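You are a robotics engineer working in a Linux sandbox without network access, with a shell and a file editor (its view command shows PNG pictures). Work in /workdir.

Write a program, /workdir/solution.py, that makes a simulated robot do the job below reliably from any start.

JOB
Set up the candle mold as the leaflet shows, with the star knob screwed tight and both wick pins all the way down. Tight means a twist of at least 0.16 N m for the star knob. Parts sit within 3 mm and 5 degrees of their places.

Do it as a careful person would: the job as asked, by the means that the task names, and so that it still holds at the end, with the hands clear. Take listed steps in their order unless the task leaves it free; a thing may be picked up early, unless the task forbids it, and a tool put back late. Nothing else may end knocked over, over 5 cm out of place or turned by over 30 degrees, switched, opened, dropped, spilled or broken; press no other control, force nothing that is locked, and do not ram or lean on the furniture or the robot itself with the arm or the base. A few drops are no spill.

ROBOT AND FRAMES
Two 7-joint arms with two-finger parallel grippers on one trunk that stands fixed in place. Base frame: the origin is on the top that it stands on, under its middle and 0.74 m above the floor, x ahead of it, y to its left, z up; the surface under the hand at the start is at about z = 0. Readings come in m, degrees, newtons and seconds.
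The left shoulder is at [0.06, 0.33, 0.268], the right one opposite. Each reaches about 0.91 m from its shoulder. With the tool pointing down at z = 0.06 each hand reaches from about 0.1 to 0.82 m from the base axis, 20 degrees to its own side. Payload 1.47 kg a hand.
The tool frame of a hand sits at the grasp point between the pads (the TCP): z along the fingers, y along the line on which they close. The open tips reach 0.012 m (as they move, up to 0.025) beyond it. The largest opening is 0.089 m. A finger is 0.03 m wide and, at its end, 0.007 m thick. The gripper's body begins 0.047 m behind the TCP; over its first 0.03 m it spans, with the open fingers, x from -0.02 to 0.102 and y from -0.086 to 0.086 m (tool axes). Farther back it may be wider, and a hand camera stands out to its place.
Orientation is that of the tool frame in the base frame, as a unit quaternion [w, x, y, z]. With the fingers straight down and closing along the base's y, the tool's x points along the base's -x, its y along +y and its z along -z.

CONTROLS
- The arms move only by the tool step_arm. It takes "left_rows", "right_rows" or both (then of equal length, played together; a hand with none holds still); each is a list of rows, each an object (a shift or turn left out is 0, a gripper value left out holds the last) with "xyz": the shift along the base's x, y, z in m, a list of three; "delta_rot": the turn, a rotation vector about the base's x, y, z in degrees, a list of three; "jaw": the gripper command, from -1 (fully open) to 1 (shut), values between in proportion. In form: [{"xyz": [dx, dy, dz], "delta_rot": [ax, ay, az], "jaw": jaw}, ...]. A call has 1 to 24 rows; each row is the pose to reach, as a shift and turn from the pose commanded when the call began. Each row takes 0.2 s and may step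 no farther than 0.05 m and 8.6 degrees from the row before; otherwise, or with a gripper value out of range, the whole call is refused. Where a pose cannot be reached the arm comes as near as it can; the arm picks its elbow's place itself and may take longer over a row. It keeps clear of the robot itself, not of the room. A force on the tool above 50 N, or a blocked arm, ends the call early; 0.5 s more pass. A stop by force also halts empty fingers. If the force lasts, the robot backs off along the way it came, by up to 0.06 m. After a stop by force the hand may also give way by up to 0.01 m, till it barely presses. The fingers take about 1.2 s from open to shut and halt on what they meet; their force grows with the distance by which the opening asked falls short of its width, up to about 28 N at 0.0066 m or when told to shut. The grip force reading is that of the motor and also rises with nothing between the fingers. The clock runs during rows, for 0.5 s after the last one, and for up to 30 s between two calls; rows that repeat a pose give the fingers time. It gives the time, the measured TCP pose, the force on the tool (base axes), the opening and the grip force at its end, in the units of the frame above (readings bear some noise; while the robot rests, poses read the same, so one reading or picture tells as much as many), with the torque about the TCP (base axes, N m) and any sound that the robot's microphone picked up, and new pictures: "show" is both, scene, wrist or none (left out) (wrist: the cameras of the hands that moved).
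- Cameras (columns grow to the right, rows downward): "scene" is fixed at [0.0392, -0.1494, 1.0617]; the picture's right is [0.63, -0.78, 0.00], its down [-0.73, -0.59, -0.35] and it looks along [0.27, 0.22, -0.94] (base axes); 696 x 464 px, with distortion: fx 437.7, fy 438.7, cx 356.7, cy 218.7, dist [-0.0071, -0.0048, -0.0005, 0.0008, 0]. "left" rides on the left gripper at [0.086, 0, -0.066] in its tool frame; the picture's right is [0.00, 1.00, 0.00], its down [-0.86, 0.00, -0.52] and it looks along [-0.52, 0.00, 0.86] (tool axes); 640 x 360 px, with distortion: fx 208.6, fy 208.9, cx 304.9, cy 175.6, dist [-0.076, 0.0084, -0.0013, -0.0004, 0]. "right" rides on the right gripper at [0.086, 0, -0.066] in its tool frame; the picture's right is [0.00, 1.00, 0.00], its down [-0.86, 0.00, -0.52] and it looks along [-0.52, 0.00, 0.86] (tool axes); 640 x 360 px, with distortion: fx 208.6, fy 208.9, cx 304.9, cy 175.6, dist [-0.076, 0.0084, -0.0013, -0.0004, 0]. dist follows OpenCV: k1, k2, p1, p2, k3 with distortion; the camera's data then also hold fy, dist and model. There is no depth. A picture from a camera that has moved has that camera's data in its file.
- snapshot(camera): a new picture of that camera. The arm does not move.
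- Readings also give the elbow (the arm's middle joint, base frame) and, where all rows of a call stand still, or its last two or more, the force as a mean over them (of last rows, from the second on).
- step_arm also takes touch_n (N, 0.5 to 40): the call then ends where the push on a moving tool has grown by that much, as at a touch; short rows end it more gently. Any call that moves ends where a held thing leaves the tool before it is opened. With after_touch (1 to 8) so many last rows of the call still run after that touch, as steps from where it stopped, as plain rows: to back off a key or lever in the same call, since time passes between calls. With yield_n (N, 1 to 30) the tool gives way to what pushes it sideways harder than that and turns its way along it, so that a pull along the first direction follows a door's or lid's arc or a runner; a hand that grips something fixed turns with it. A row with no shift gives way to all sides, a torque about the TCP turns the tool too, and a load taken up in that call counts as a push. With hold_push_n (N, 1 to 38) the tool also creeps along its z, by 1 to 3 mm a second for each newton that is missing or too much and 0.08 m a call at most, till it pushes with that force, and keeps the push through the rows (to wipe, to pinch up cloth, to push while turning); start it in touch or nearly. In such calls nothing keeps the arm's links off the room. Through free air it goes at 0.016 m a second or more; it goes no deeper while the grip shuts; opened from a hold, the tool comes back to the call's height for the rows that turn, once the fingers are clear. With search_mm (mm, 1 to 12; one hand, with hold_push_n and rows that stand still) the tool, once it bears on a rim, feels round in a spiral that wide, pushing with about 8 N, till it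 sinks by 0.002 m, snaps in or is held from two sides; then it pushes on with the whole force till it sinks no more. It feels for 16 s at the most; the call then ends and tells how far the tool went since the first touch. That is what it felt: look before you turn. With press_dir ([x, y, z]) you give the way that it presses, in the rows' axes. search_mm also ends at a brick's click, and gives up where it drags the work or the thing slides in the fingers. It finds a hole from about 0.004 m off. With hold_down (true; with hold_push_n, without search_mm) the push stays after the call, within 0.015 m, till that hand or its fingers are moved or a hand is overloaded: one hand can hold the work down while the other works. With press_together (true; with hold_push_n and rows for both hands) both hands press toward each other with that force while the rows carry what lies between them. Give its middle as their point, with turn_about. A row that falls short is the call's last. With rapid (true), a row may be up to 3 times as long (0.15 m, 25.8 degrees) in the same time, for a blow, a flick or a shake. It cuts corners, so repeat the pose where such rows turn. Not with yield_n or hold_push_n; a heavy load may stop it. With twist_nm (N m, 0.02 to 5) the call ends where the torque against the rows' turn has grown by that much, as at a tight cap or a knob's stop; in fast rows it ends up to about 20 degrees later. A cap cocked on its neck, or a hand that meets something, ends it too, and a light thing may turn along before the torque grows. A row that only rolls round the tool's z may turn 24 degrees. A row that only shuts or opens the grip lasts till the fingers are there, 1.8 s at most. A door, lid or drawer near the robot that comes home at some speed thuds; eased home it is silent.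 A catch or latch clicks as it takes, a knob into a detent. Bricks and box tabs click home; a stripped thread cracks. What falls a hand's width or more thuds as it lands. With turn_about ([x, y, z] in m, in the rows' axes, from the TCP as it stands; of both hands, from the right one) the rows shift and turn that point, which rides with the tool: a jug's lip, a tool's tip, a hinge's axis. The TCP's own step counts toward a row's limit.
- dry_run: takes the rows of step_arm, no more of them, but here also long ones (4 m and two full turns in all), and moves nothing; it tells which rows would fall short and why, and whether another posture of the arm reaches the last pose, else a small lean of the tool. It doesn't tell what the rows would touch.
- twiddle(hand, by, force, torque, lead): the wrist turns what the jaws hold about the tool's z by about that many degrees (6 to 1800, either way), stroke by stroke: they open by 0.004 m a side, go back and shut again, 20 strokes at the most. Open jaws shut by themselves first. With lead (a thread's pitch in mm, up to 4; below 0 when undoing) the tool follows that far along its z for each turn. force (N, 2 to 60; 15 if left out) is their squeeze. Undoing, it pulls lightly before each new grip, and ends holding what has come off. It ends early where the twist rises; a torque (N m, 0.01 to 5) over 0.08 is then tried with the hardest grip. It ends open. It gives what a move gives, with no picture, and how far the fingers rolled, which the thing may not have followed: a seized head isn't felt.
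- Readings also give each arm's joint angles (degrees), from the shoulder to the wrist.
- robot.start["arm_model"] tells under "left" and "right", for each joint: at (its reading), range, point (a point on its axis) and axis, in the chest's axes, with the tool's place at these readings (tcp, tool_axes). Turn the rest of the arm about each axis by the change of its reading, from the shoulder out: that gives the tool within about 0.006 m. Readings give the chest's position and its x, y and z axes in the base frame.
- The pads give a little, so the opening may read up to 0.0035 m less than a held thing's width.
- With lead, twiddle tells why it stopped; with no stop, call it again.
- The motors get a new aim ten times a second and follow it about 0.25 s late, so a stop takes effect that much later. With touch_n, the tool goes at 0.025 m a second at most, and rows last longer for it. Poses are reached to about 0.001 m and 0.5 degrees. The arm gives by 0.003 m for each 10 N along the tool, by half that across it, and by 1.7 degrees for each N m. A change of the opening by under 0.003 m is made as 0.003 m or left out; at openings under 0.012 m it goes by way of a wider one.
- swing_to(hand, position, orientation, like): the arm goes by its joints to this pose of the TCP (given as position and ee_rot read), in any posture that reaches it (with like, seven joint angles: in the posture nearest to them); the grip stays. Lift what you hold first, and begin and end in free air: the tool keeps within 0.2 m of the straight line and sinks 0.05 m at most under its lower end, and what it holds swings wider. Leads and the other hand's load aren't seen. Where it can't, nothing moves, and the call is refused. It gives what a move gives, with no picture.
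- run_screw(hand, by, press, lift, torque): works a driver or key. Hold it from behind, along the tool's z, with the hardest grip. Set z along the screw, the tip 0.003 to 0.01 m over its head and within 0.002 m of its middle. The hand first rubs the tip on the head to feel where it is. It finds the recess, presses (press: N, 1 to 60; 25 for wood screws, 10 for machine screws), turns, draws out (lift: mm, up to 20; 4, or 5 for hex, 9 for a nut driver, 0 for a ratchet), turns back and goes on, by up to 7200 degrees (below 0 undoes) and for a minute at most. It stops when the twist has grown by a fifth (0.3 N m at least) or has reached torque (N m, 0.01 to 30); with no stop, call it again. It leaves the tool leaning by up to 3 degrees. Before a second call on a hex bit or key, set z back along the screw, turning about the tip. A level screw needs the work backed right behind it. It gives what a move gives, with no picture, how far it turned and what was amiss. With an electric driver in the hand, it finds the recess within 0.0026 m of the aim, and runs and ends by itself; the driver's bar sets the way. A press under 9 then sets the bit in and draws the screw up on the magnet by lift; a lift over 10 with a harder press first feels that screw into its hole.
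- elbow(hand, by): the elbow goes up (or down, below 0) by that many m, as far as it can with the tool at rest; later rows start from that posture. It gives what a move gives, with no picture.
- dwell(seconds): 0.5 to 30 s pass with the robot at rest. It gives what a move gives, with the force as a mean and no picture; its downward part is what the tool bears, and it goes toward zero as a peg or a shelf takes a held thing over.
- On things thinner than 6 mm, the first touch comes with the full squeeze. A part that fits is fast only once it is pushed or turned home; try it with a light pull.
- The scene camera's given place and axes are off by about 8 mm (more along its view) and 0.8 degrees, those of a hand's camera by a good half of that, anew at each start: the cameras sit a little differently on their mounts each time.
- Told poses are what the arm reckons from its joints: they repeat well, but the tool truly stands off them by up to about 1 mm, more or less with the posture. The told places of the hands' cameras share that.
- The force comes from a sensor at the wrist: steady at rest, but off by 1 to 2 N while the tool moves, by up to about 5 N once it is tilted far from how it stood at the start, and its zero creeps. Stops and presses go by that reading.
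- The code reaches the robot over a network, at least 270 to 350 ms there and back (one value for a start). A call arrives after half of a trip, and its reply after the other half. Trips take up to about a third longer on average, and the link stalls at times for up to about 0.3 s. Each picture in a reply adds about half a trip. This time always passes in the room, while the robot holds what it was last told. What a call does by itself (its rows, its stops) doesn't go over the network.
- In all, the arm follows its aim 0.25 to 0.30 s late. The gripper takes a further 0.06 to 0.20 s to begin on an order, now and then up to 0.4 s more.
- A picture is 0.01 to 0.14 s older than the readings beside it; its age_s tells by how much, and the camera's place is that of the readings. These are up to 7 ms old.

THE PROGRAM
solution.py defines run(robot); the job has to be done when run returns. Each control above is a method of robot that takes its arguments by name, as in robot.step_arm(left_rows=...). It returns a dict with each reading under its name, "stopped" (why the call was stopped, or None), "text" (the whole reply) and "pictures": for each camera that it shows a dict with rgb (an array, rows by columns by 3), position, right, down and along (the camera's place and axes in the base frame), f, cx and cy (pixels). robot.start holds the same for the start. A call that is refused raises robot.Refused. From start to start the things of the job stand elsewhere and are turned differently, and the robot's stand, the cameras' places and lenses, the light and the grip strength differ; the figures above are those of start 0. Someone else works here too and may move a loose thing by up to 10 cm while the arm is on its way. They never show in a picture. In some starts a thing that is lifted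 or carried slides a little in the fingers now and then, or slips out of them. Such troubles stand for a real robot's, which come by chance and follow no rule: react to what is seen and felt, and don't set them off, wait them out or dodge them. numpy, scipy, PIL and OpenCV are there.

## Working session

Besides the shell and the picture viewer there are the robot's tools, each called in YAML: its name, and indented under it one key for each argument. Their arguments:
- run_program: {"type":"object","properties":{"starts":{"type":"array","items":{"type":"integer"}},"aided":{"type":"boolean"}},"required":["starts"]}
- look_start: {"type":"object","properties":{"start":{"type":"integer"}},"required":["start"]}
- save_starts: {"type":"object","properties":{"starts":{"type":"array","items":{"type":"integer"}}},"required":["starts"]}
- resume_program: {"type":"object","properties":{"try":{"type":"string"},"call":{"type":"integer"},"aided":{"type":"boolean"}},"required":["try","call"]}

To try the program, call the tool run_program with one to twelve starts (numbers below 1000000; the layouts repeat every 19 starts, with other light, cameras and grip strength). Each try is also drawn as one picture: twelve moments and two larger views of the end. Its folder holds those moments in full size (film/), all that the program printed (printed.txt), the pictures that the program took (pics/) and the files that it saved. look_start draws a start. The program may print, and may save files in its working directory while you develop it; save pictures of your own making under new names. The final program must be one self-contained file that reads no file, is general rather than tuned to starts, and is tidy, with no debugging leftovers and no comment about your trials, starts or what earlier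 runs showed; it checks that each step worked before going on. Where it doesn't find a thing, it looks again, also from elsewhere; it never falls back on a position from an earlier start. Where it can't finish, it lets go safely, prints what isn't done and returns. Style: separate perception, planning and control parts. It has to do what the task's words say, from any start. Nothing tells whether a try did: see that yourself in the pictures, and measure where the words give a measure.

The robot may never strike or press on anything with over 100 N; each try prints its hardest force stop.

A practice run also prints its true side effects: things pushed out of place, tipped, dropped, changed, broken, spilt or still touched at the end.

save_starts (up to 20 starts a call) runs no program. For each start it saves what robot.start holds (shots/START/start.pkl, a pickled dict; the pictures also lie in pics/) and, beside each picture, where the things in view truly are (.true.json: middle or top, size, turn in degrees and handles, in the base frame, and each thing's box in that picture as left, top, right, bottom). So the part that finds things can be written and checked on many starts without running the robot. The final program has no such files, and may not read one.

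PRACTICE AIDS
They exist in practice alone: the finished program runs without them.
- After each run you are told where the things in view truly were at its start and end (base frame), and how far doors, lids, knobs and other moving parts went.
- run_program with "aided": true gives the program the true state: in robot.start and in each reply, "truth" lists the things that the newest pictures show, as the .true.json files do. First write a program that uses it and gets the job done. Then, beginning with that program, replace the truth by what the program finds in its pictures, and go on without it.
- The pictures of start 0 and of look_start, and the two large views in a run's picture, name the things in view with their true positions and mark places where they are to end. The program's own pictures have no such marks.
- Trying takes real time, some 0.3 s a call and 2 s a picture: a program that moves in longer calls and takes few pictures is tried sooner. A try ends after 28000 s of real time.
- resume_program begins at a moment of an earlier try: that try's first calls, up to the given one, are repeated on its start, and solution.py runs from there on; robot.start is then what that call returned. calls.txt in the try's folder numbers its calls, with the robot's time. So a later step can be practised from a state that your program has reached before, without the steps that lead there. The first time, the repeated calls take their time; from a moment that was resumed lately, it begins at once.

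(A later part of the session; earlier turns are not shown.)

View /workdir/pics/a.png

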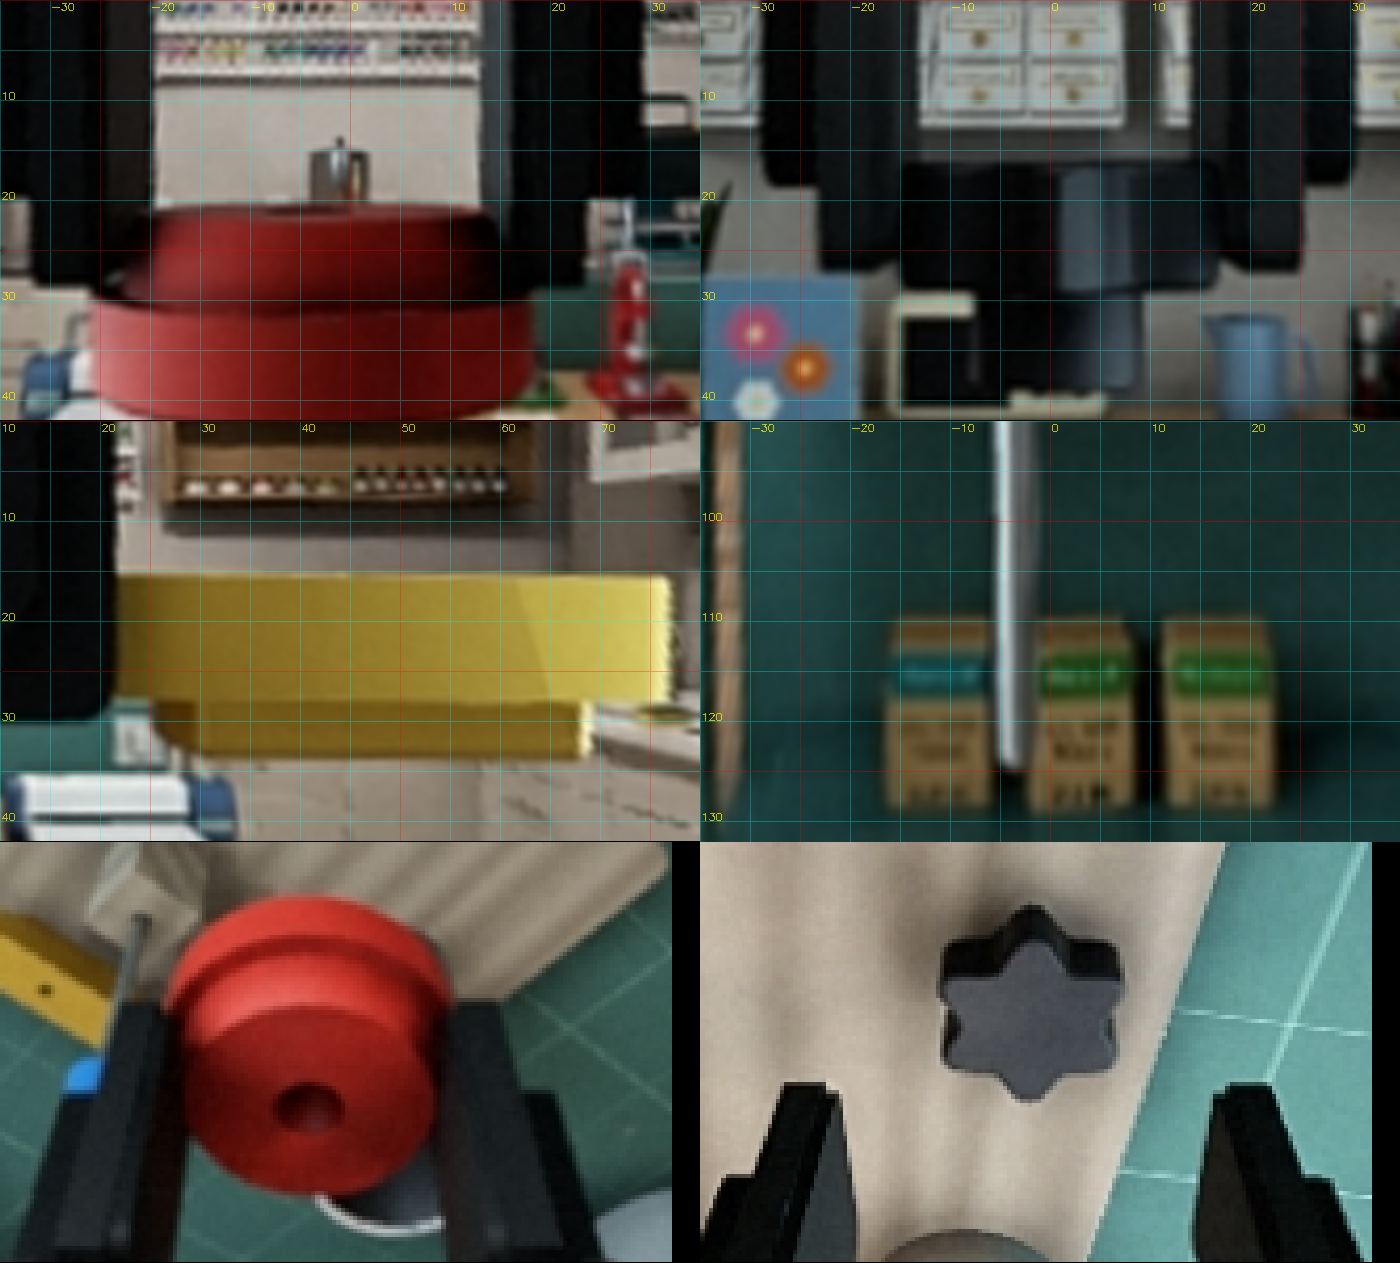

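```bash
cd /workdir; ls; ls dev dev/src runs; wc -l dev/src/*; cat dev/src/00_head.py dev/src/10_parts.py
```

```text
dev
pics
runs
shots
solution.py
start0
dev:
build.sh
e1.py
e2.py
e3.py
kin0.py
mock0.py
sheet.py
src
t1.py
t2.py
t3.py
truthlib.py
vlib.py
xlib.py

dev/src:
00_head.py
10_parts.py
30_planning.py
35_grasps.py
40_control.py

runs:
002_start13
004_start0
005_start1
006_start20
006_start9
  130 dev/src/00_head.py
   42 dev/src/10_parts.py
  241 dev/src/30_planning.py
  133 dev/src/35_grasps.py
   70 dev/src/40_control.py
  616 total
"""Sets up the two-cavity candle mold: seals, tubes, yoke, star knob, wick pins.

The file has five parts: geometry and the parts' shapes, perception, planning, control, and the job.
Poses are 4 x 4 matrices in the base frame; lengths are in m and angles in degrees.
"""
import heapq
import itertools
from dataclasses import dataclass, field

import cv2
import numpy as np
from scipy.spatial.distance import cdist
from scipy.spatial.transform import Rotation

SIDES = ("left", "right")
UP = np.array([0.0, 0.0, 1.0])


class Trouble(Exception):
    """A step did not work as planned; the job looks again and tries anew."""


# ======================================================================================================
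# Geometry
# ======================================================================================================

def frame(rotation=None, origin=(0.0, 0.0, 0.0)):
    pose = np.eye(4)
    if rotation is not None:
        pose[:3, :3] = rotation
    pose[:3, 3] = origin
    return pose


def shift(x=0.0, y=0.0, z=0.0):
    return frame(None, (x, y, z))


def spin(axis, degrees):
    """Turn about axis "x", "y" or "z"; an array of angles gives an array of poses."""
    angle = np.radians(np.asarray(degrees, float))
    i, j = {"x": (1, 2), "y": (2, 0), "z": (0, 1)}[axis]
    pose = np.zeros(angle.shape + (4, 4)) + np.eye(4)
    pose[..., i, i] = pose[..., j, j] = np.cos(angle)
    pose[..., j, i] = np.sin(angle)
    pose[..., i, j] = -pose[..., j, i]
    return pose


def invert(pose):
    return frame(pose[:3, :3].T, -pose[:3, :3].T @ pose[:3, 3])


def carry(pose, points):
    """Points given in a frame (or in each of many frames), in that frame's parent."""
    return np.asarray(points) @ np.swapaxes(pose[..., :3, :3], -1, -2) + (
        pose[:3, 3] if pose.ndim == 2 else pose[..., None, :3, 3])


def unit(vectors):
    return vectors / (np.linalg.norm(vectors, axis=-1, keepdims=True) + 1e-12)


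def moved(pose, by):
    return frame(pose[:3, :3], pose[:3, 3] + by)


def difference(start, end):
    """The shift and the rotation vector, both in the parent's axes, that lead from start to end."""
    turn = Rotation.from_matrix(end[:3, :3] @ start[:3, :3].T).as_rotvec(degrees=True)
    return end[:3, 3] - start[:3, 3], turn


def between(start, end, step, turn_step):
    """Poses on the straight way from start to end, without start."""
    way, turn = difference(start, end)
    count = int(np.ceil(max(np.linalg.norm(way) / step, np.linalg.norm(turn) / turn_step, 1e-6)))
    return [frame(Rotation.from_rotvec(turn * t, degrees=True).as_matrix() @ start[:3, :3], start[:3, 3] + way * t)
            for t in np.arange(1, count + 1) / count]


def angle_between(a, b):
    return float(np.degrees(np.arctan2(np.linalg.norm(np.cross(a, b)), np.dot(a, b))))


def heading(pose):
    return float(np.degrees(np.arctan2(pose[1, 0], pose[0, 0])))


def ring(radius, count, z=0.0):
    angle = np.arange(count) * 2 * np.pi / count
    return np.stack([radius * np.cos(angle), radius * np.sin(angle), np.full(count, z)], 1)


def lattice(xs, ys, zs):
    return np.array(list(itertools.product(xs, ys, zs)), float)


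@dataclass
class Solid:
    """A box, or a drum about its own z, for collision checks."""
    pose: np.ndarray
    half: np.ndarray
    round: bool = False

    def at(self, pose):
        return Solid(pose @ self.pose, self.half, self.round)

    def distance(self, points):
        local = (points - self.pose[:3, 3]) @ self.pose[:3, :3]
        if self.round:
            out = np.stack([np.hypot(local[..., 0], local[..., 1]), np.abs(local[..., 2])], -1) - self.half[1:]
        else:
            out = np.abs(local) - self.half
        return np.linalg.norm(np.maximum(out, 0), axis=-1) + np.minimum(out.max(-1), 0)

    def surface(self):
        """Points spread over the solid's outline."""
        xs, ys, zs = (np.linspace(-h, h, int(2 * h / 0.015) + 2) for h in self.half)
        local = np.vstack([ring(self.half[0], 8, z) for z in zs]) if self.round else lattice(xs, ys, zs)
        return carry(self.pose, local)


def box(length, width, bottom, top, x=0.0, y=0.0):
    return Solid(shift(x, y, (bottom + top) / 2), np.array([length, width, top - bottom]) / 2)


def drum(radius, bottom, top):
    return Solid(shift(z=(bottom + top) / 2), np.array([radius, radius, (top - bottom) / 2]), True)


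# ======================================================================================================
# The kit. Each part has its origin under its middle and its z upward as it sits in the finished mold.
# ======================================================================================================

PLATE = (0.170, 0.076, 0.010)
CAVITY_X, RECESS_RADIUS, RECESS_FLOOR = 0.045, 0.026, 0.007
POST_RADIUS, POST_TOP = 0.004, 0.124
FLANGE_RADIUS, FLANGE_TOP, PLUG_RADIUS, SEAL_TOP = 0.025, 0.008, 0.021, 0.018
TUBE_RADIUS, BORE_RADIUS, TUBE_LENGTH = 0.0245, 0.0215, 0.085
YOKE = (0.146, 0.020, 0.018)
HUB_RADIUS, HUB_TOP, STAR_RADIUS, STAR_FLATS, KNOB_TOP = 0.007, 0.008, 0.018, 0.032, 0.023
SHAFT_RADIUS, HEAD_RADIUS, HEAD_BOTTOM, PIN_TOP = 0.0015, 0.007, 0.096, 0.118
BOARD = (0.170, 0.190, 0.009)
HOLDER_SIZE, HOLDER_TOP, HOLDER_AT = 0.024, 0.049, (0.044, 0.012)
LEAFLET_WIDTH, LEAFLET_LENGTH, LEAFLET_LEAN, LEAFLET_DEPTH = 0.420, 0.297, 27.0, 0.193

SOLIDS = {
    "base": [box(PLATE[0], PLATE[1], 0, PLATE[2]), drum(POST_RADIUS, 0, POST_TOP)],
    "seal": [drum(FLANGE_RADIUS, 0, FLANGE_TOP), drum(PLUG_RADIUS, FLANGE_TOP, SEAL_TOP)],
    "tube": [drum(TUBE_RADIUS, 0, TUBE_LENGTH)],
    "yoke": [box(YOKE[0], YOKE[1], 0, YOKE[2])],
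    "knob": [drum(HUB_RADIUS, 0, HUB_TOP), drum(STAR_RADIUS, HUB_TOP, KNOB_TOP)],
    "pin": [drum(SHAFT_RADIUS, 0, HEAD_BOTTOM), drum(HEAD_RADIUS, HEAD_BOTTOM, PIN_TOP)],
    "board": [box(BOARD[0], BOARD[1], 0, BOARD[2]), box(HOLDER_SIZE, HOLDER_SIZE, 0, HOLDER_TOP, *HOLDER_AT)],
    "leaflet": [box(LEAFLET_WIDTH, 0.02, 0, LEAFLET_LENGTH + 0.006, y=0.008).at(spin("x", -LEAFLET_LEAN)),
                box(LEAFLET_WIDTH, 0.10, 0, 0.16, y=0.135), box(LEAFLET_WIDTH, LEAFLET_DEPTH, 0, 0.01, y=0.097)],
}


@dataclass(eq=False)
class Thing:
    kind: str
    pose: np.ndarray

    def solids(self):
        return [solid.at(self.pose) for solid in SOLIDS[self.kind]]

    @property
    def tilt(self):
        return angle_between(self.pose[:3, 2], UP)
```

```bash
cd /workdir; cat dev/src/30_planning.py dev/src/35_grasps.py
```

```text
# ======================================================================================================
# Planning
# ======================================================================================================

UPPER_ARM = np.array([0.0525, 0.0, 0.293])
FOREARM = np.array([-0.0775, 0.0, 0.3425])
WRIST_TO_TCP = np.array([-0.076, 0.0, 0.247])
TOOL_FLIP = np.diag([-1.0, -1.0, 1.0])
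FULL_OPENING = 0.0889
LEAST_ELBOW_BEND = 38.0
FAR = 0.03


def rot(axis, radians):
    return spin(axis, np.degrees(radians))[..., :3, :3]


def tip_reach(opening):
    """How far the fingertips stand beyond the TCP."""
    return float(np.sqrt(0.055 ** 2 - (opening / 2 - 0.009) ** 2) - 0.030)


def hand_balls(opening):
    """Balls (centres in the tool frame, radii with their safety margins) that cover the hand."""
    pad, tip = opening / 2, tip_reach(opening)
    swing = np.arcsin((pad - 0.009) / 0.055) + np.radians(27)
    pivot = np.array([0, 0.035, -0.091])
    knuckle = pivot + 0.049 * np.array([0, np.sin(swing), np.cos(swing)])
    across = np.linspace(-0.0145, 0.0145, 7)
    finger = [(lattice(across, (pad + 0.0005, pad + 0.0065), (tip - 0.0005, tip - 0.006)), 0.002),
              (lattice(across, (pad + 0.0005, pad + 0.0125), tip - np.array([0.013, 0.021, 0.029])), 0.003),
              (lattice((-0.009, 0, 0.009), (pad + 0.009,), tip - np.array([0.038, 0.048])), 0.012),
              (np.linspace([0, pad + 0.011, tip - 0.046], knuckle, 5), 0.013),
              (np.linspace(knuckle, pivot, 4)[1:3], 0.013)]
    body = [(lattice((-0.008, 0.008), np.linspace(-0.04, 0.04, 7), (-0.059, -0.075)), 0.017),
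            (lattice((-0.005, 0.005), np.linspace(-0.03, 0.03, 5), (-0.097,)), 0.027),
            (lattice((0,), (-0.018, 0, 0.018), (-0.122, -0.145)), 0.041),
            (lattice((-0.045, -0.034), (-0.008, 0.008), (-0.092, -0.106, -0.12)), 0.017),
            (np.linspace([0.035, 0, -0.122], [0.08, 0, -0.092], 6), 0.012),
            (lattice((0.085, 0.101), (-0.007, 0.007), (-0.069, -0.087)), 0.021)]
    groups = finger + [(centres * (1, -1, 1), radius) for centres, radius in finger] + body
    return (np.vstack([centres for centres, _ in groups]),
            np.concatenate([np.full(len(centres), radius) for centres, radius in groups]))


class Arm:
    """Kinematics of one arm; joint angles are in degrees, as the robot reads them."""

    LINK_RADII = np.repeat([0.075, 0.070, 0.058], [5, 7, 4])

    def __init__(self, side, start):
        model = start["arm_model"][side]
        self.side = side
        self.shoulder = np.array(model["point"][0]) + start["chest position"]
        self.signs = np.where(np.arange(7) % 2, 1.0, np.sign(model["axis"][0][2]))
        self.low, self.high = np.array(model["range"]).T + [[6.0], [-6.0]]
        self.low[3] = LEAST_ELBOW_BEND

    def _chain(self, joints):
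        angles = np.radians(np.asarray(joints) * self.signs)
        turns = list(itertools.accumulate((rot("zy"[i % 2], angles[..., i]) for i in range(7)), np.matmul))
        elbow = self.shoulder + turns[2] @ UPPER_ARM
        wrist = elbow + turns[3] @ FOREARM
        return turns, elbow, wrist, wrist + turns[5] @ WRIST_TO_TCP

    def tool(self, joints):
        turns, _, _, tcp = self._chain(joints)
        pose = np.zeros(tcp.shape[:-1] + (4, 4)) + np.eye(4)
        pose[..., :3, :3], pose[..., :3, 3] = turns[6] @ TOOL_FLIP, tcp
        return pose

    def link_balls(self, joints):
        """Centres of balls (with LINK_RADII) along the upper arm, the forearm and the wrist."""
        turns, elbow, wrist, tcp = self._chain(joints)
        forearm = elbow + turns[3] @ (FOREARM * (1, 0, 0.3))
        neck = wrist + turns[5] @ (WRIST_TO_TCP * (1, 0, 0))
        flange = tcp - 0.17 * turns[6][..., 2]
        spans = [(self.shoulder + 0 * elbow, elbow, np.linspace(0, 1, 5)), (elbow, forearm, [0.5]),
                 (forearm, wrist, np.linspace(0, 1, 6)), (wrist, neck, [0.5]), (neck, flange, [0, 0.5, 1])]
        return np.stack([a + (b - a) * t for a, b, ts in spans for t in ts], -2)

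    def within_limits(self, joints):
        return ((joints > self.low) & (joints < self.high)).all(-1)

    def postures(self, pose):
        """All joint angles, in steps of the last joint, that give this tool pose."""
        last = np.radians(np.arange(-168.0, 169.0, 1.5))
        hand = pose[:3, :3] @ TOOL_FLIP @ rot("z", -last)
        to_wrist = pose[:3, 3] - hand @ WRIST_TO_TCP - self.shoulder
        upper, fore = np.linalg.norm(UPPER_ARM), np.linalg.norm(FOREARM)
        cosine = ((to_wrist ** 2).sum(1) - upper ** 2 - fore ** 2) / (2 * upper * fore)
        bend = (np.arccos(np.clip(cosine, -1, 1)) + np.arctan2(UPPER_ARM[0], UPPER_ARM[2])
                - np.arctan2(FOREARM[0], FOREARM[2]))
        span = UPPER_ARM + rot("y", bend) @ FOREARM
        lean = np.arctan2(span[:, 0], span[:, 2])
        line, hinge = unit(to_wrist), hand[:, :, 1]
        along = (hinge * line).sum(1)
        across = hinge - along[:, None] * line
        swivel = -along / (np.tan(bend - lean) * np.linalg.norm(across, axis=1) + 1e-12)
        valid = (np.abs(cosine) < 1) & (np.abs(swivel) < 1)
        swivel, across, found = np.clip(swivel, -1, 1)[:, None], unit(across), []
        for turn, flip in itertools.product((1, -1), repeat=2):
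            out = swivel * across + turn * np.sqrt(1 - swivel ** 2) * np.cross(line, across)
            arm = np.stack([out, np.cross(line, out), line], -1) @ rot("y", -lean)
            rest = np.swapaxes(arm @ rot("y", bend), 1, 2) @ hand
            angles = [np.arctan2(flip * arm[:, 1, 2], flip * arm[:, 0, 2]),
                      flip * np.arccos(np.clip(arm[:, 2, 2], -1, 1)),
                      np.arctan2(flip * arm[:, 2, 1], -flip * arm[:, 2, 0]), bend,
                      np.arctan2(-rest[:, 0, 1], rest[:, 1, 1]), np.arctan2(-rest[:, 2, 0], rest[:, 2, 2]), last]
            joints = np.degrees(np.stack(angles, 1)) * self.signs
            found.append(joints[valid & self.within_limits(joints)])
        return np.vstack(found)

    def strain(self, joints):
        """How awkward postures are: 0 for an upright elbow and joints far from their ends."""
        room = np.minimum(joints - self.low, self.high - joints)
        return ((joints[..., 2] / 70) ** 2 + (joints[..., 4] / 110) ** 2 + (joints[..., 0] / 200) ** 2
                + 2.0 * (joints[..., 5] < -5) + (np.maximum(0, 1 - room / 25) ** 2).sum(-1))

    def follow(self, joints, poses):
        """The joint path of least motion along straight lines through poses, or None if there is none."""
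        joints = np.array(joints, float)
        path, last = [joints], self.tool(joints)
        for corner in poses:
            for goal in between(last, corner, 0.012, 5.0):
                for _ in range(2):
                    turns, elbow, wrist, tcp = self._chain(joints)
                    axes = np.array([turns[i][:, 2 - i % 2] for i in range(7)]) * self.signs[:, None]
                    pivots = np.array([self.shoulder] * 3 + [elbow, wrist, wrist, tcp])
                    jacobian = np.vstack([np.cross(axes, tcp - pivots).T, axes.T])
                    way, turn = difference(frame(turns[6] @ TOOL_FLIP, tcp), goal)
                    step = np.linalg.lstsq(jacobian, np.r_[way, np.radians(turn)], rcond=None)[0]
                    joints = joints + np.degrees(step)
                if np.abs(joints - path[-1]).max() > 14 or not self.within_limits(joints):
                    return None
                path.append(joints)
            last = corner


class Space:
    """What one arm has to keep clear of: the table, the things on it and the rest of the robot."""

    MAST = [drum(0.055, 0, 0.09), box(0.19, 0.06, 0, 0.125, x=-0.03),
            drum(0.04, 0, 0.95).at(shift(0.016, 0, 0) @ spin("y", -13.7))]

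    def __init__(self, arm, things, other_arm, other_joints):
        self.arm = arm
        self.solids = [solid for thing in things for solid in thing.solids()] + self.MAST
        self.solids.append(drum(0.07, 0, 0.33).at(shift(*other_arm.shoulder[:2])))
        self.column = drum(0.07, 0, 0.33).at(shift(*arm.shoulder[:2]))
        hand, radii = hand_balls(FULL_OPENING)
        self.other = np.vstack([other_arm.link_balls(other_joints), carry(other_arm.tool(other_joints), hand[::3])])
        self.other_radii = np.r_[Arm.LINK_RADII, radii[::3] + 0.015]

    def gaps(self, centres, radii, solids):
        """For each set of balls, its least gap (up to FAR) to the table, the other arm and each solid."""
        flat, sizes = centres.reshape(-1, 3), np.tile(radii, len(centres))
        low, high = flat.min(0) - radii.max() - FAR, flat.max(0) + radii.max() + FAR
        gaps = np.full((len(solids) + 2, len(flat)), FAR)
        gaps[0] = np.minimum(flat[:, 2] - sizes, FAR)
        near = ((self.other + self.other_radii[:, None] > low) & (self.other - self.other_radii[:, None] < high)).all(1)
        if near.any():
            gaps[1] = np.minimum((cdist(flat, self.other[near]) - self.other_radii[near]).min(1) - sizes, FAR)
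        for row, solid in zip(gaps[2:], solids):
            middle, extent = solid.pose[:3, 3], np.abs(solid.pose[:3, :3]) @ solid.half
            if (middle + extent > low).all() and (middle - extent < high).all():
                close = np.flatnonzero(np.abs(flat[:, 2] - middle[2]) - sizes < extent[2] + FAR)
                row[close] = np.minimum(solid.distance(flat[close]) - sizes[close], FAR)
        return gaps.reshape(len(gaps), len(centres), -1).min(2).T

    def hand_gaps(self, poses, opening):
        centres, radii = hand_balls(opening)
        return self.gaps(carry(np.asarray(poses), centres), radii, self.solids + [self.column])

    def load_gaps(self, poses, load):
        """Gaps of a held part, whose pose is given in the tool frame."""
        points = np.vstack([solid.surface() for solid in load.solids()])
        return self.gaps(carry(np.asarray(poses), points), np.full(len(points), 0.003), self.solids + [self.column])

    def link_gaps(self, path):
        balls, radii = self.arm.link_balls(path), Arm.LINK_RADII
        hand, sizes = hand_balls(FULL_OPENING)
        hand = carry(self.arm.tool(path), hand[::5])
        own = np.linalg.norm(hand[:, :, None] - balls[:, None, :4], axis=-1) - sizes[::5, None] - radii[:4]
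        return np.min([self.gaps(balls[:, 1:], radii[1:], self.solids).min(1), own.min((1, 2)),
                       (self.column.distance(balls[:, 9:]) - radii[9:]).min(1) + 0.015], 0)

    def path_gaps(self, path, opening, load=None):
        poses = self.arm.tool(path)
        gaps = np.minimum(self.link_gaps(path), self.hand_gaps(poses, opening).min(1))
        return gaps if load is None else np.minimum(gaps, self.load_gaps(poses, load).min(1))


def swing_is_clear(space, start, end, opening, load):
    """Whether the straight way in joint space is free, with more room in its middle than at its ends."""
    path = np.linspace(start, end, int(np.abs(end - start).max() / 3) + 3)
    tcp = space.arm.tool(path)[:, :3, 3]
    chord = unit(tcp[-1] - tcp[0])
    along = np.clip((tcp - tcp[0]) @ chord, 0, np.linalg.norm(tcp[-1] - tcp[0]))
    if (np.linalg.norm(tcp - tcp[0] - along[:, None] * chord, axis=1).max() > 0.16
            or tcp[:, 2].min() < min(tcp[0, 2], tcp[-1, 2]) - 0.03):
        return False
    gaps = space.path_gaps(path, opening, load)
    from_ends = [gaps[i] - 0.002 + 0.1 * np.linalg.norm(tcp - tcp[i], axis=1) for i in (0, -1)]
    return bool((gaps >= np.minimum(0.02, np.minimum(*from_ends))).all())


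def plan_swings(space, start, goal, opening, load=None, barred=()):
    """Postures to swing through from start to goal, by a lazy shortest-path search; None if there is no way."""
    arm, nodes = space.arm, [np.array(start, float), np.array(goal, float)]
    for seed, rise, inward in itertools.product(nodes[:2], (0.06, 0.14, 0.24), (0.0, 0.1, 0.2)):
        pose = arm.tool(seed)
        home = unit((arm.shoulder - pose[:3, 3]) * (1, 1, 0))
        path = arm.follow(seed, [moved(pose, rise * UP + inward * home)])
        if path is not None:
            nodes.append(path[-1])
    for t, back in itertools.product((0.0, 0.25, 0.5, 0.75, 1.0), (-10.0, -35.0)):
        blend = nodes[0] + t * (nodes[1] - nodes[0])
        nodes.append(np.array([blend[0] + blend[2], back, 0.0, 85.0 - back, 0.0, 95.0, blend[6]]))
    queue, reached = [(0.0, 0, ())], set()
    while queue:
        cost, node, trail = heapq.heappop(queue)
        if node in reached:
            continue
        if trail and (any(np.allclose(nodes[trail[-1]], a, atol=3) and np.allclose(nodes[node], b, atol=3)
                          for a, b in barred)
                      or not swing_is_clear(space, nodes[trail[-1]], nodes[node], opening, load)):
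            continue
        if node == 1:
            return [nodes[i] for i in trail[1:] + (1,)]
        reached.add(node)
        for other in set(range(len(nodes))) - reached:
            if other == 1 or arm.within_limits(nodes[other]):
                ahead = np.abs(nodes[other] - nodes[1]).max() + 50 * (other != 1)
                behind = np.abs(nodes[node] - nodes[1]).max() + 50
                step = np.abs(nodes[other] - nodes[node]).max() + 50
                heapq.heappush(queue, (cost + step + ahead - behind, other, trail + (node,)))
    return None


@dataclass(eq=False)
class Grasp:
    """A tool pose in the part's frame, the opening that holds the part, and the opening to come with."""
    pose: np.ndarray
    width: float
    pitch: float
    cost: float

    @property
    def wide(self):
        return min(self.width + 0.018, FULL_OPENING)


def grasp_on_axis(width, height, pitch, across=0.0, turn=0.0, along=0.0, cost=0.0):
    """The part's axis crosses the fingertips' edge at this height, "across" off the edge's middle."""
    pose = (spin("z", turn) @ shift(along, 0, height) @ spin("x", 180) @ spin("y", pitch)
            @ shift(-across, 0, -tip_reach(width)))
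    return Grasp(pose, width, pitch, cost + (abs(pitch) / 25) ** 1.5 + 0.3 * (pitch < 0))


def grasps_of(kind):
    found = []
    for pitch in (0, 10, -10, 20, -20, 30, -30, 40, -40, 50, -50, 60, -60):
        sine = np.sin(np.radians(abs(pitch)))
        corner = -np.sign(pitch) * min(0.008, 0.0004 * abs(pitch))
        dip = (0.015 - abs(corner)) * sine
        if kind == "seal" and abs(pitch) <= 40:
            found.append(grasp_on_axis(2 * PLUG_RADIUS, FLANGE_TOP + 0.001 + dip, pitch, corner))
        elif kind == "tube":
            found += [grasp_on_axis(2 * TUBE_RADIUS, TUBE_LENGTH - depth, pitch, corner, cost=cost)
                      for depth, cost in ((0.030, 0.0), (0.018, 1.0))]
        elif kind == "yoke" and abs(pitch) <= 30:
            found.append(grasp_on_axis(YOKE[1], 0.004 + 0.015 * sine, pitch))
        elif kind == "knob":
            found += [grasp_on_axis(width, max(HUB_TOP, 0.003 + 0.015 * sine), pitch, turn=turn, cost=cost)
                      for width, turn, cost in ((STAR_FLATS, 0, 0.0), (2 * STAR_RADIUS, 30, 1.0))]
        elif kind == "pin":
            found.append(grasp_on_axis(2 * HEAD_RADIUS, HEAD_BOTTOM + 0.003 + dip, pitch, corner))
    return found


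def twins_of(kind):
    """Motions that leave a part looking the same."""
    turns = spin("z", np.arange(0, 360, {"yoke": 180, "knob": 60}.get(kind, 12)))
    if kind == "tube":
        return np.concatenate([turns, shift(z=TUBE_LENGTH) @ spin("x", 180) @ turns])
    return turns


@dataclass
class Visit:
    """A reach to a tool pose: the posture to begin in, and the corners of the ways in and out."""
    side: str
    joints: np.ndarray
    way_in: list
    way_out: list
    cost: float


CLEAR_HEIGHT = 0.145


def ways_up(arm, pose, first, below):
    """Ways from a tool pose, through a first shift, to where what hangs "below" the TCP is over everything."""
    near = moved(pose, first)
    home = unit((arm.shoulder - pose[:3, 3]) * (1, 1, 0))
    rise = max(CLEAR_HEIGHT + below - near[2, 3], 0.015)
    for inward in (0.0, 0.04, 0.09, 0.15, -0.05):
        yield [near, moved(near, rise * UP + inward * home)]


def hang_of(load):
    return max(0.03, -min(solid.surface()[:, 2].min() for solid in load.solids()))


def plan_visit(space, pose, opening, load, back_off, lift, joints_now, taking):
    """Plans the empty way (along the fingers) and the loaded way (upward) to and from a tool pose."""
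    arm = space.arm
    postures = arm.postures(pose)
    if not len(postures):
        return None
    costs = arm.strain(postures) + np.abs(postures - joints_now).max(1) / 300
    costs[space.link_gaps(postures) < 0] = np.inf
    below = hang_of(Thing(load.kind, frame(pose[:3, :3]) @ load.pose))

    def first_free(joints, ways, held):
        for way in ways:
            path = arm.follow(joints, way)
            if (path is not None and space.path_gaps(path, opening).min() > 0
                    and (not held or space.load_gaps(arm.tool(path[int(lift / 0.012) + 1:]), load).min() > 0)):
                return way, path[-1]
        return None

    for _ in range(4):
        best = int(np.argmin(costs))
        if not np.isfinite(costs[best]):
            break
        joints, cost = postures[best], costs[best]
        costs[np.abs(postures - joints).max(1) < 25] = np.inf
        empty = first_free(joints, ways_up(arm, pose, -back_off * pose[:3, 2], 0.03), False)
        loaded = empty and first_free(joints, ways_up(arm, pose, lift * UP, below), True)
        if loaded:
            (way_in, begin), (way_out, _) = (empty, loaded) if taking else (loaded, empty)
            return Visit(arm.side, begin, way_in[::-1] + [pose], way_out, float(cost))
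    return None


def tool_poses(space, part_poses, grasp):
    """The (cost, tool pose) pairs of a grasp at which the hand is free and maybe in reach, cheapest first."""
    poses = part_poses @ grasp.pose
    wrist = poses[:, :3, 3] - WRIST_TO_TCP[2] * poses[:, :3, 2] - space.arm.shoulder
    poses = poses[(poses[:, 2, 2] < -0.3) & (np.linalg.norm(wrist, axis=1) < 0.72)]
    if not len(poses):
        return []
    gaps = np.minimum(space.hand_gaps(poses, grasp.wide), space.hand_gaps(poses, grasp.width))
    costs = (np.maximum(0, 1 - gaps / 0.015) ** 2).sum(1) + 2 * (1 + poses[:, 2, 2]) + 3 * np.abs(poses[:, 2, 1])
    return [(costs[i], poses[i]) for i in np.argsort(costs) if gaps[i].min() > 0]


def best_visit(space, kind, part_poses, grasp, joints_now, taking, lift):
    """The best of the first few visits that work with this grasp at any of the part's poses."""
    load, best, tries = Thing(kind, invert(grasp.pose)), None, 0
    for cost, pose in tool_poses(space, part_poses, grasp):
        if best is not None and (cost + 0.3 > best.cost or tries > 5):
            break
        visit = plan_visit(space, pose, grasp.wide, load, 0.04, lift, joints_now, taking)
        tries += visit is not None
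        if visit is not None and (best is None or visit.cost + cost < best.cost):
            visit.cost += cost
            best = visit
    return best
```

```bash
cd /workdir; cat dev/src/40_control.py dev/e3.py dev/truthlib.py dev/build.sh dev/mock0.py dev/vlib.py
```

```text
# ======================================================================================================
# Control
# ======================================================================================================

class Hands:
    """Moves the arms and keeps their newest readings."""

    def __init__(self, robot):
        self.robot = robot
        self.state = robot.start

    def call(self, control, **arguments):
        try:
            reply = getattr(self.robot, control)(**arguments)
        except self.robot.Refused as refusal:
            raise Trouble(f"{control} was refused: {refusal}") from None
        if "left_position" in reply:
            self.state = reply
        return reply

    def pose(self, side):
        w, x, y, z = self.state[side + "_ee_rot"]
        return frame(Rotation.from_quat([x, y, z, w]).as_matrix(), self.state[side + "_position"])

    def joints(self, side):
        return np.array(self.state[side + "_joint angles"], float)

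    def opening(self, side):
        return self.state[side + "_opening"]

    def force(self, side):
        return np.array(self.state[side + "_contact_force"], float)

    def swing(self, arm, joints):
        pose = arm.tool(joints)
        x, y, z, w = Rotation.from_matrix(pose[:3, :3]).as_quat().tolist()
        reply = self.call("swing_to", hand=arm.side, position=pose[:3, 3].tolist(), orientation=[w, x, y, z],
                          like=joints.tolist())
        if reply["stopped"]:
            raise Trouble(f"the {arm.side} arm was stopped on its way: {reply['stopped']}")

    def rows(self, side, corners, step=0.04, opening=None):
        start = last = self.pose(side)
        rows = []
        for corner in corners:
            for pose in between(last, corner, step, 8.0):
                way, turn = difference(start, pose)
                rows.append({"xyz": way.tolist(), "delta_rot": turn.tolist()})
                if opening is not None:
                    rows[-1]["jaw"] = jaw_for(opening)
            last = corner
        return rows

    def move(self, side, corners, step=0.04, opening=None, **options):
        """Goes along straight lines through the corners; returns why it was stopped, or None."""
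        while True:
            rows = self.rows(side, corners, step, opening)
            if len(rows) <= 24:
                return self.call("step_arm", **{side + "_rows": rows}, **options)["stopped"]
            step *= 1.3

    def grip(self, side, opening):
        self.call("step_arm", **{side + "_rows": [{"jaw": jaw_for(opening)}]})
        return self.opening(side)


def jaw_for(opening):
    return float(np.clip(1 - 2 * opening / FULL_OPENING, -1, 1))

import pickle,time
def run(robot):
    H=Hands(robot); arms={s:Arm(s,robot.start) for s in SIDES}; other={'left':'right','right':'left'}
    things=things_from_truth(robot.start['truth']); log=[]
    def shot(h,tag):
        o=H.call('snapshot',camera=h); log.append(dict(tag=tag,side=h,pic=o['pictures'][h],state={k:v for k,v in H.state.items() if k not in('pictures','text')},truth=o['truth']))
        pickle.dump(log,open('log.pkl','wb'))
    def space(s,without=None): return Space(arms[s],[t for t in things if t is not without],arms[other[s]],H.joints(other[s]))
    def travel(s,q,without=None,load=None):
        path=plan_swings(space(s,without),H.joints(s),q,H.opening(s),load)
        for n in path:
            H.swing(arms[s],n); print('swing',s,n.round(1).tolist(),H.joints(s).tolist(),H.state['time_s'])
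    def goto(s,T,**k):
        qs=arms[s].postures(T); travel(s,qs[np.argmin(arms[s].strain(qs))],**k)
    def down(x,y,z,yaw): return shift(x,y,z)@spin('z',yaw)@spin('x',180)
    def state(s,tag): print(tag,H.state['time_s'],H.state[s+'_position'],H.force(s),H.opening(s),H.state[s+'_grasp_force'],H.state['stopped'])
    side=frame(np.array([[0,0,1],[-1,0,0],[0,-1,0]]).T)
    goto('right',down(0.3,-0.35,0.42,-20))
    b=[t for t in things if t.kind=='base'][0].pose
    goto('left',down(b[0,3],b[1,3],0.3,0)); shot('left','cal')
    b=[t for t in things_from_truth(log[-1]['truth']) if t.kind=='base'][0].pose
    for yaw,z,back in [(0,0.17,0.05),(-50,0.17,0.05),(-90,0.3,0.03),(50,0.17,0.05),(100,0.17,0.05),(100,0.3,0.03)]:
        H.move('left',[down(b[0,3],b[1,3],z,yaw)@shift(-back)]); shot('left','cal')
    goto('left',moved(side,(0.4,0.08,0.42)))
    kinds=['knob'] if b[1,3]>0 else ['seal','yoke','pin','tube']
    while kinds:
        kind=kinds[0]
        things[:]=things_from_truth(H.call('snapshot',camera='scene')['truth'])
        th=[t for t in things if t.kind==kind and t.pose[0,3]<0.4][0]
        t0=time.time(); g=grasps_of(kind)[0]
        if kind=='seal': g=grasp_on_axis(0.042,0.011,0)
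        if kind=='knob': g=grasp_on_axis(0.032,0.012,0)
        sp=space('right',th)
        if kind=='pin': sp=Space(arms['right'],[t for t in things if t is not th and t.kind!='board'],arms['left'],H.joints('left'))
        v=best_visit(sp,kind,th.pose@twins_of(kind),g,H.joints('right'),True,0.05 if kind=='pin' else 0.02)
        print(kind,'plan',time.time()-t0,v.cost,v.joints)
        travel('right',v.joints); shot('right',kind+' hover')
        if min(np.linalg.norm(t.pose[:3,3]-th.pose[:3,3]) for t in things_from_truth(log[-1]['truth']) if t.kind==kind)>0.003: print('moved'); continue
        kinds.pop(0)
        H.move('right',[v.way_in[1]],opening=g.wide); shot('right',kind+' near'); state('right','near')
        H.move('right',[v.way_in[2]],touch_n=5); state('right','at'); H.grip('right',0); state('right','shut'); shot('right',kind+' gripped')
        H.move('right',v.way_out); state('right','lifted'); shot('right',kind+' lifted')
        load=Thing(kind,invert(g.pose))
        yaw=0 if kind=='yoke' else -90
        z={'seal':0.52,'knob':0.52,'yoke':0.52,'pin':0.55,'tube':0.55}[kind]
        goto('right',down(0.4,-0.1,z,yaw),without=th,load=load)
        H.move('left',[moved(side,(0.4,-0.04,0.42))]); shot('left',kind+' side')
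        H.move('left',[moved(side,(0.4,0.01,0.42))])
        T=moved(frame(spin('x',50)[:3,:3]@down(0,0,0,yaw)[:3,:3]),(0.4,{'pin':-0.12,'tube':-0.1}.get(kind,-0.06),{'pin':0.53,'tube':0.51}.get(kind,0.49)))
        H.move('right',[T]); shot('left',kind+' under')
        H.move('right',[down(0.4,-0.1,z,yaw)]); H.move('left',[moved(side,(0.4,0.08,0.42))])
        qs=arms['right'].follow(v.joints,[v.way_out[1]])[-1]
        travel('right',qs,without=th,load=load)
        H.move('right',[moved(v.way_in[2],(0,0,0.05 if kind=='pin' else 0.012))])
        H.move('right',[moved(v.way_in[2],(0,0,-0.002))],touch_n=3); state('right','put'); H.grip('right',g.wide); H.move('right',v.way_in[1::-1])

def things_from_truth(truth):
    out=[]
    for t in truth:
        kind=t['name'].split()[-1]; c=np.array(t['centre']); R=spin('z',t['yaw'])
        if kind=='leaflet': T=shift(c[0],c[1])@R@shift(y=-0.0965)
        elif kind=='board': T=shift(c[0],c[1])@R
        else: T=shift(*c)@R@spin('x',t['tilt'] if t['tilt']>3 else 0)@shift(z=-t['size'][2]/2)
        out.append(Thing(kind,T))
    return out
#!/bin/bash
cd /workdir; cat dev/src/[0-4]*.py dev/truthlib.py "$@" > solution.py
import sys,pickle,json,time
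sys.path.insert(0,'/workdir')
import numpy as np, solution as S
from scipy.spatial.transform import Rotation
class Mock:
    class Refused(Exception): pass
    def __init__(s,st):
        s.start=pickle.load(open(f'/workdir/shots/{st}/start.pkl','rb')); s.truth=json.load(open(f'/workdir/shots/{st}/pics/000_scene.true.json'))['things']; s.start['truth']=s.truth
        s.arms={h:S.Arm(h,s.start) for h in S.SIDES}; s.q={h:np.array(s.start[h+'_joint angles']) for h in S.SIDES}; s.op={h:0.0889 for h in S.SIDES}
    def out(s):
        o=dict(s.start)
        for h in S.SIDES:
            T=s.arms[h].tool(s.q[h]); x,y,z,w=Rotation.from_matrix(T[:3,:3]).as_quat()
            o[h+'_position']=T[:3,3].round(4).tolist(); o[h+'_ee_rot']=[w,x,y,z]; o[h+'_joint angles']=s.q[h].round(1).tolist(); o[h+'_opening']=s.op[h]
        return o
    def snapshot(s,camera): return dict(pictures={camera:None},truth=s.truth)
    def swing_to(s,hand,position,orientation,like): s.q[hand]=np.array(like); return s.out()
    def step_arm(s,**k):
        for h in S.SIDES:
            if h+'_rows' in k:
                T=s.arms[h].tool(s.q[h]); ps=[S.frame(Rotation.from_rotvec(r.get('delta_rot',[0,0,0]),degrees=True).as_matrix()@T[:3,:3],T[:3,3]+r.get('xyz',[0,0,0])) for r in k[h+'_rows']]
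                path=s.arms[h].follow(s.q[h],ps); assert path is not None,(h,s.q[h])
                o='left' if h=='right' else 'right'
                g=S.Space(s.arms[h],[],s.arms[o],s.q[o]).path_gaps(path,s.op[h]).min()
                if g<0: print('   close to the robot',h,g)
                s.q[h]=path[-1]
        return s.out()
if __name__=='__main__':
    import os; os.chdir('/tmp'); S.run(Mock(int(sys.argv[1])))
import pickle,numpy as np,cv2,json,sys
from scipy.spatial.transform import Rotation as Rot
sys.path.insert(0,'/workdir/dev')
from sheet import sheet
np.set_printoptions(precision=4,suppress=True,linewidth=200)
def quat2R(q): return Rot.from_quat([q[1],q[2],q[3],q[0]]).as_matrix()
def Kof(p): return np.array([[p['f'],0,p['cx']],[0,p['fy'],p['cy']],[0,0,1]])
def ray(p,uv):
    xy=cv2.undistortPoints(np.array([[uv]],float),Kof(p),np.array(p['dist']))[0,0]
    d=xy[0]*np.array(p['right'])+xy[1]*np.array(p['down'])+np.array(p['along']); return d/np.linalg.norm(d)
def proj(p,X):
    R=np.array([p['right'],p['down'],p['along']])
    return cv2.projectPoints((np.array(X,float).reshape(-1,3)-p['position'])@R.T,np.zeros(3),np.zeros(3),Kof(p),np.array(p['dist']))[0][:,0]
def rectify(p,o,u,v,ur,vr,res,grid=0.01):
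    a=np.arange(ur[0],ur[1],res);b=np.arange(vr[0],vr[1],res);A,B=np.meshgrid(a,b)
    uv=proj(p,o+A[...,None]*u+B[...,None]*v).reshape(A.shape+(2,)).astype(np.float32)
    im=cv2.remap(np.ascontiguousarray(p['rgb'][:,:,::-1]),uv[...,0],uv[...,1],cv2.INTER_CUBIC)
    ov=im.copy()
    if grid:
        for k in range(int(np.ceil(ur[0]/grid)),int(ur[1]/grid)+1):
            x=int(round((k*grid-ur[0])/res)); cv2.line(ov,(x,0),(x,im.shape[0]),(0,0,255) if k%5==0 else (255,255,0),1)
            if k%2==0: cv2.putText(im,'%d'%round(k*grid*1000),(x+1,10),0,0.35,(0,255,255),1)
        for k in range(int(np.ceil(vr[0]/grid)),int(vr[1]/grid)+1):
            y=int(round((k*grid-vr[0])/res)); cv2.line(ov,(0,y),(im.shape[1],y),(0,0,255) if k%5==0 else (255,255,0),1)
            if k%2==0: cv2.putText(im,'%d'%round(k*grid*1000),(1,y-1),0,0.35,(0,255,255),1)
    return cv2.addWeighted(im,0.7,ov,0.3,0)
```

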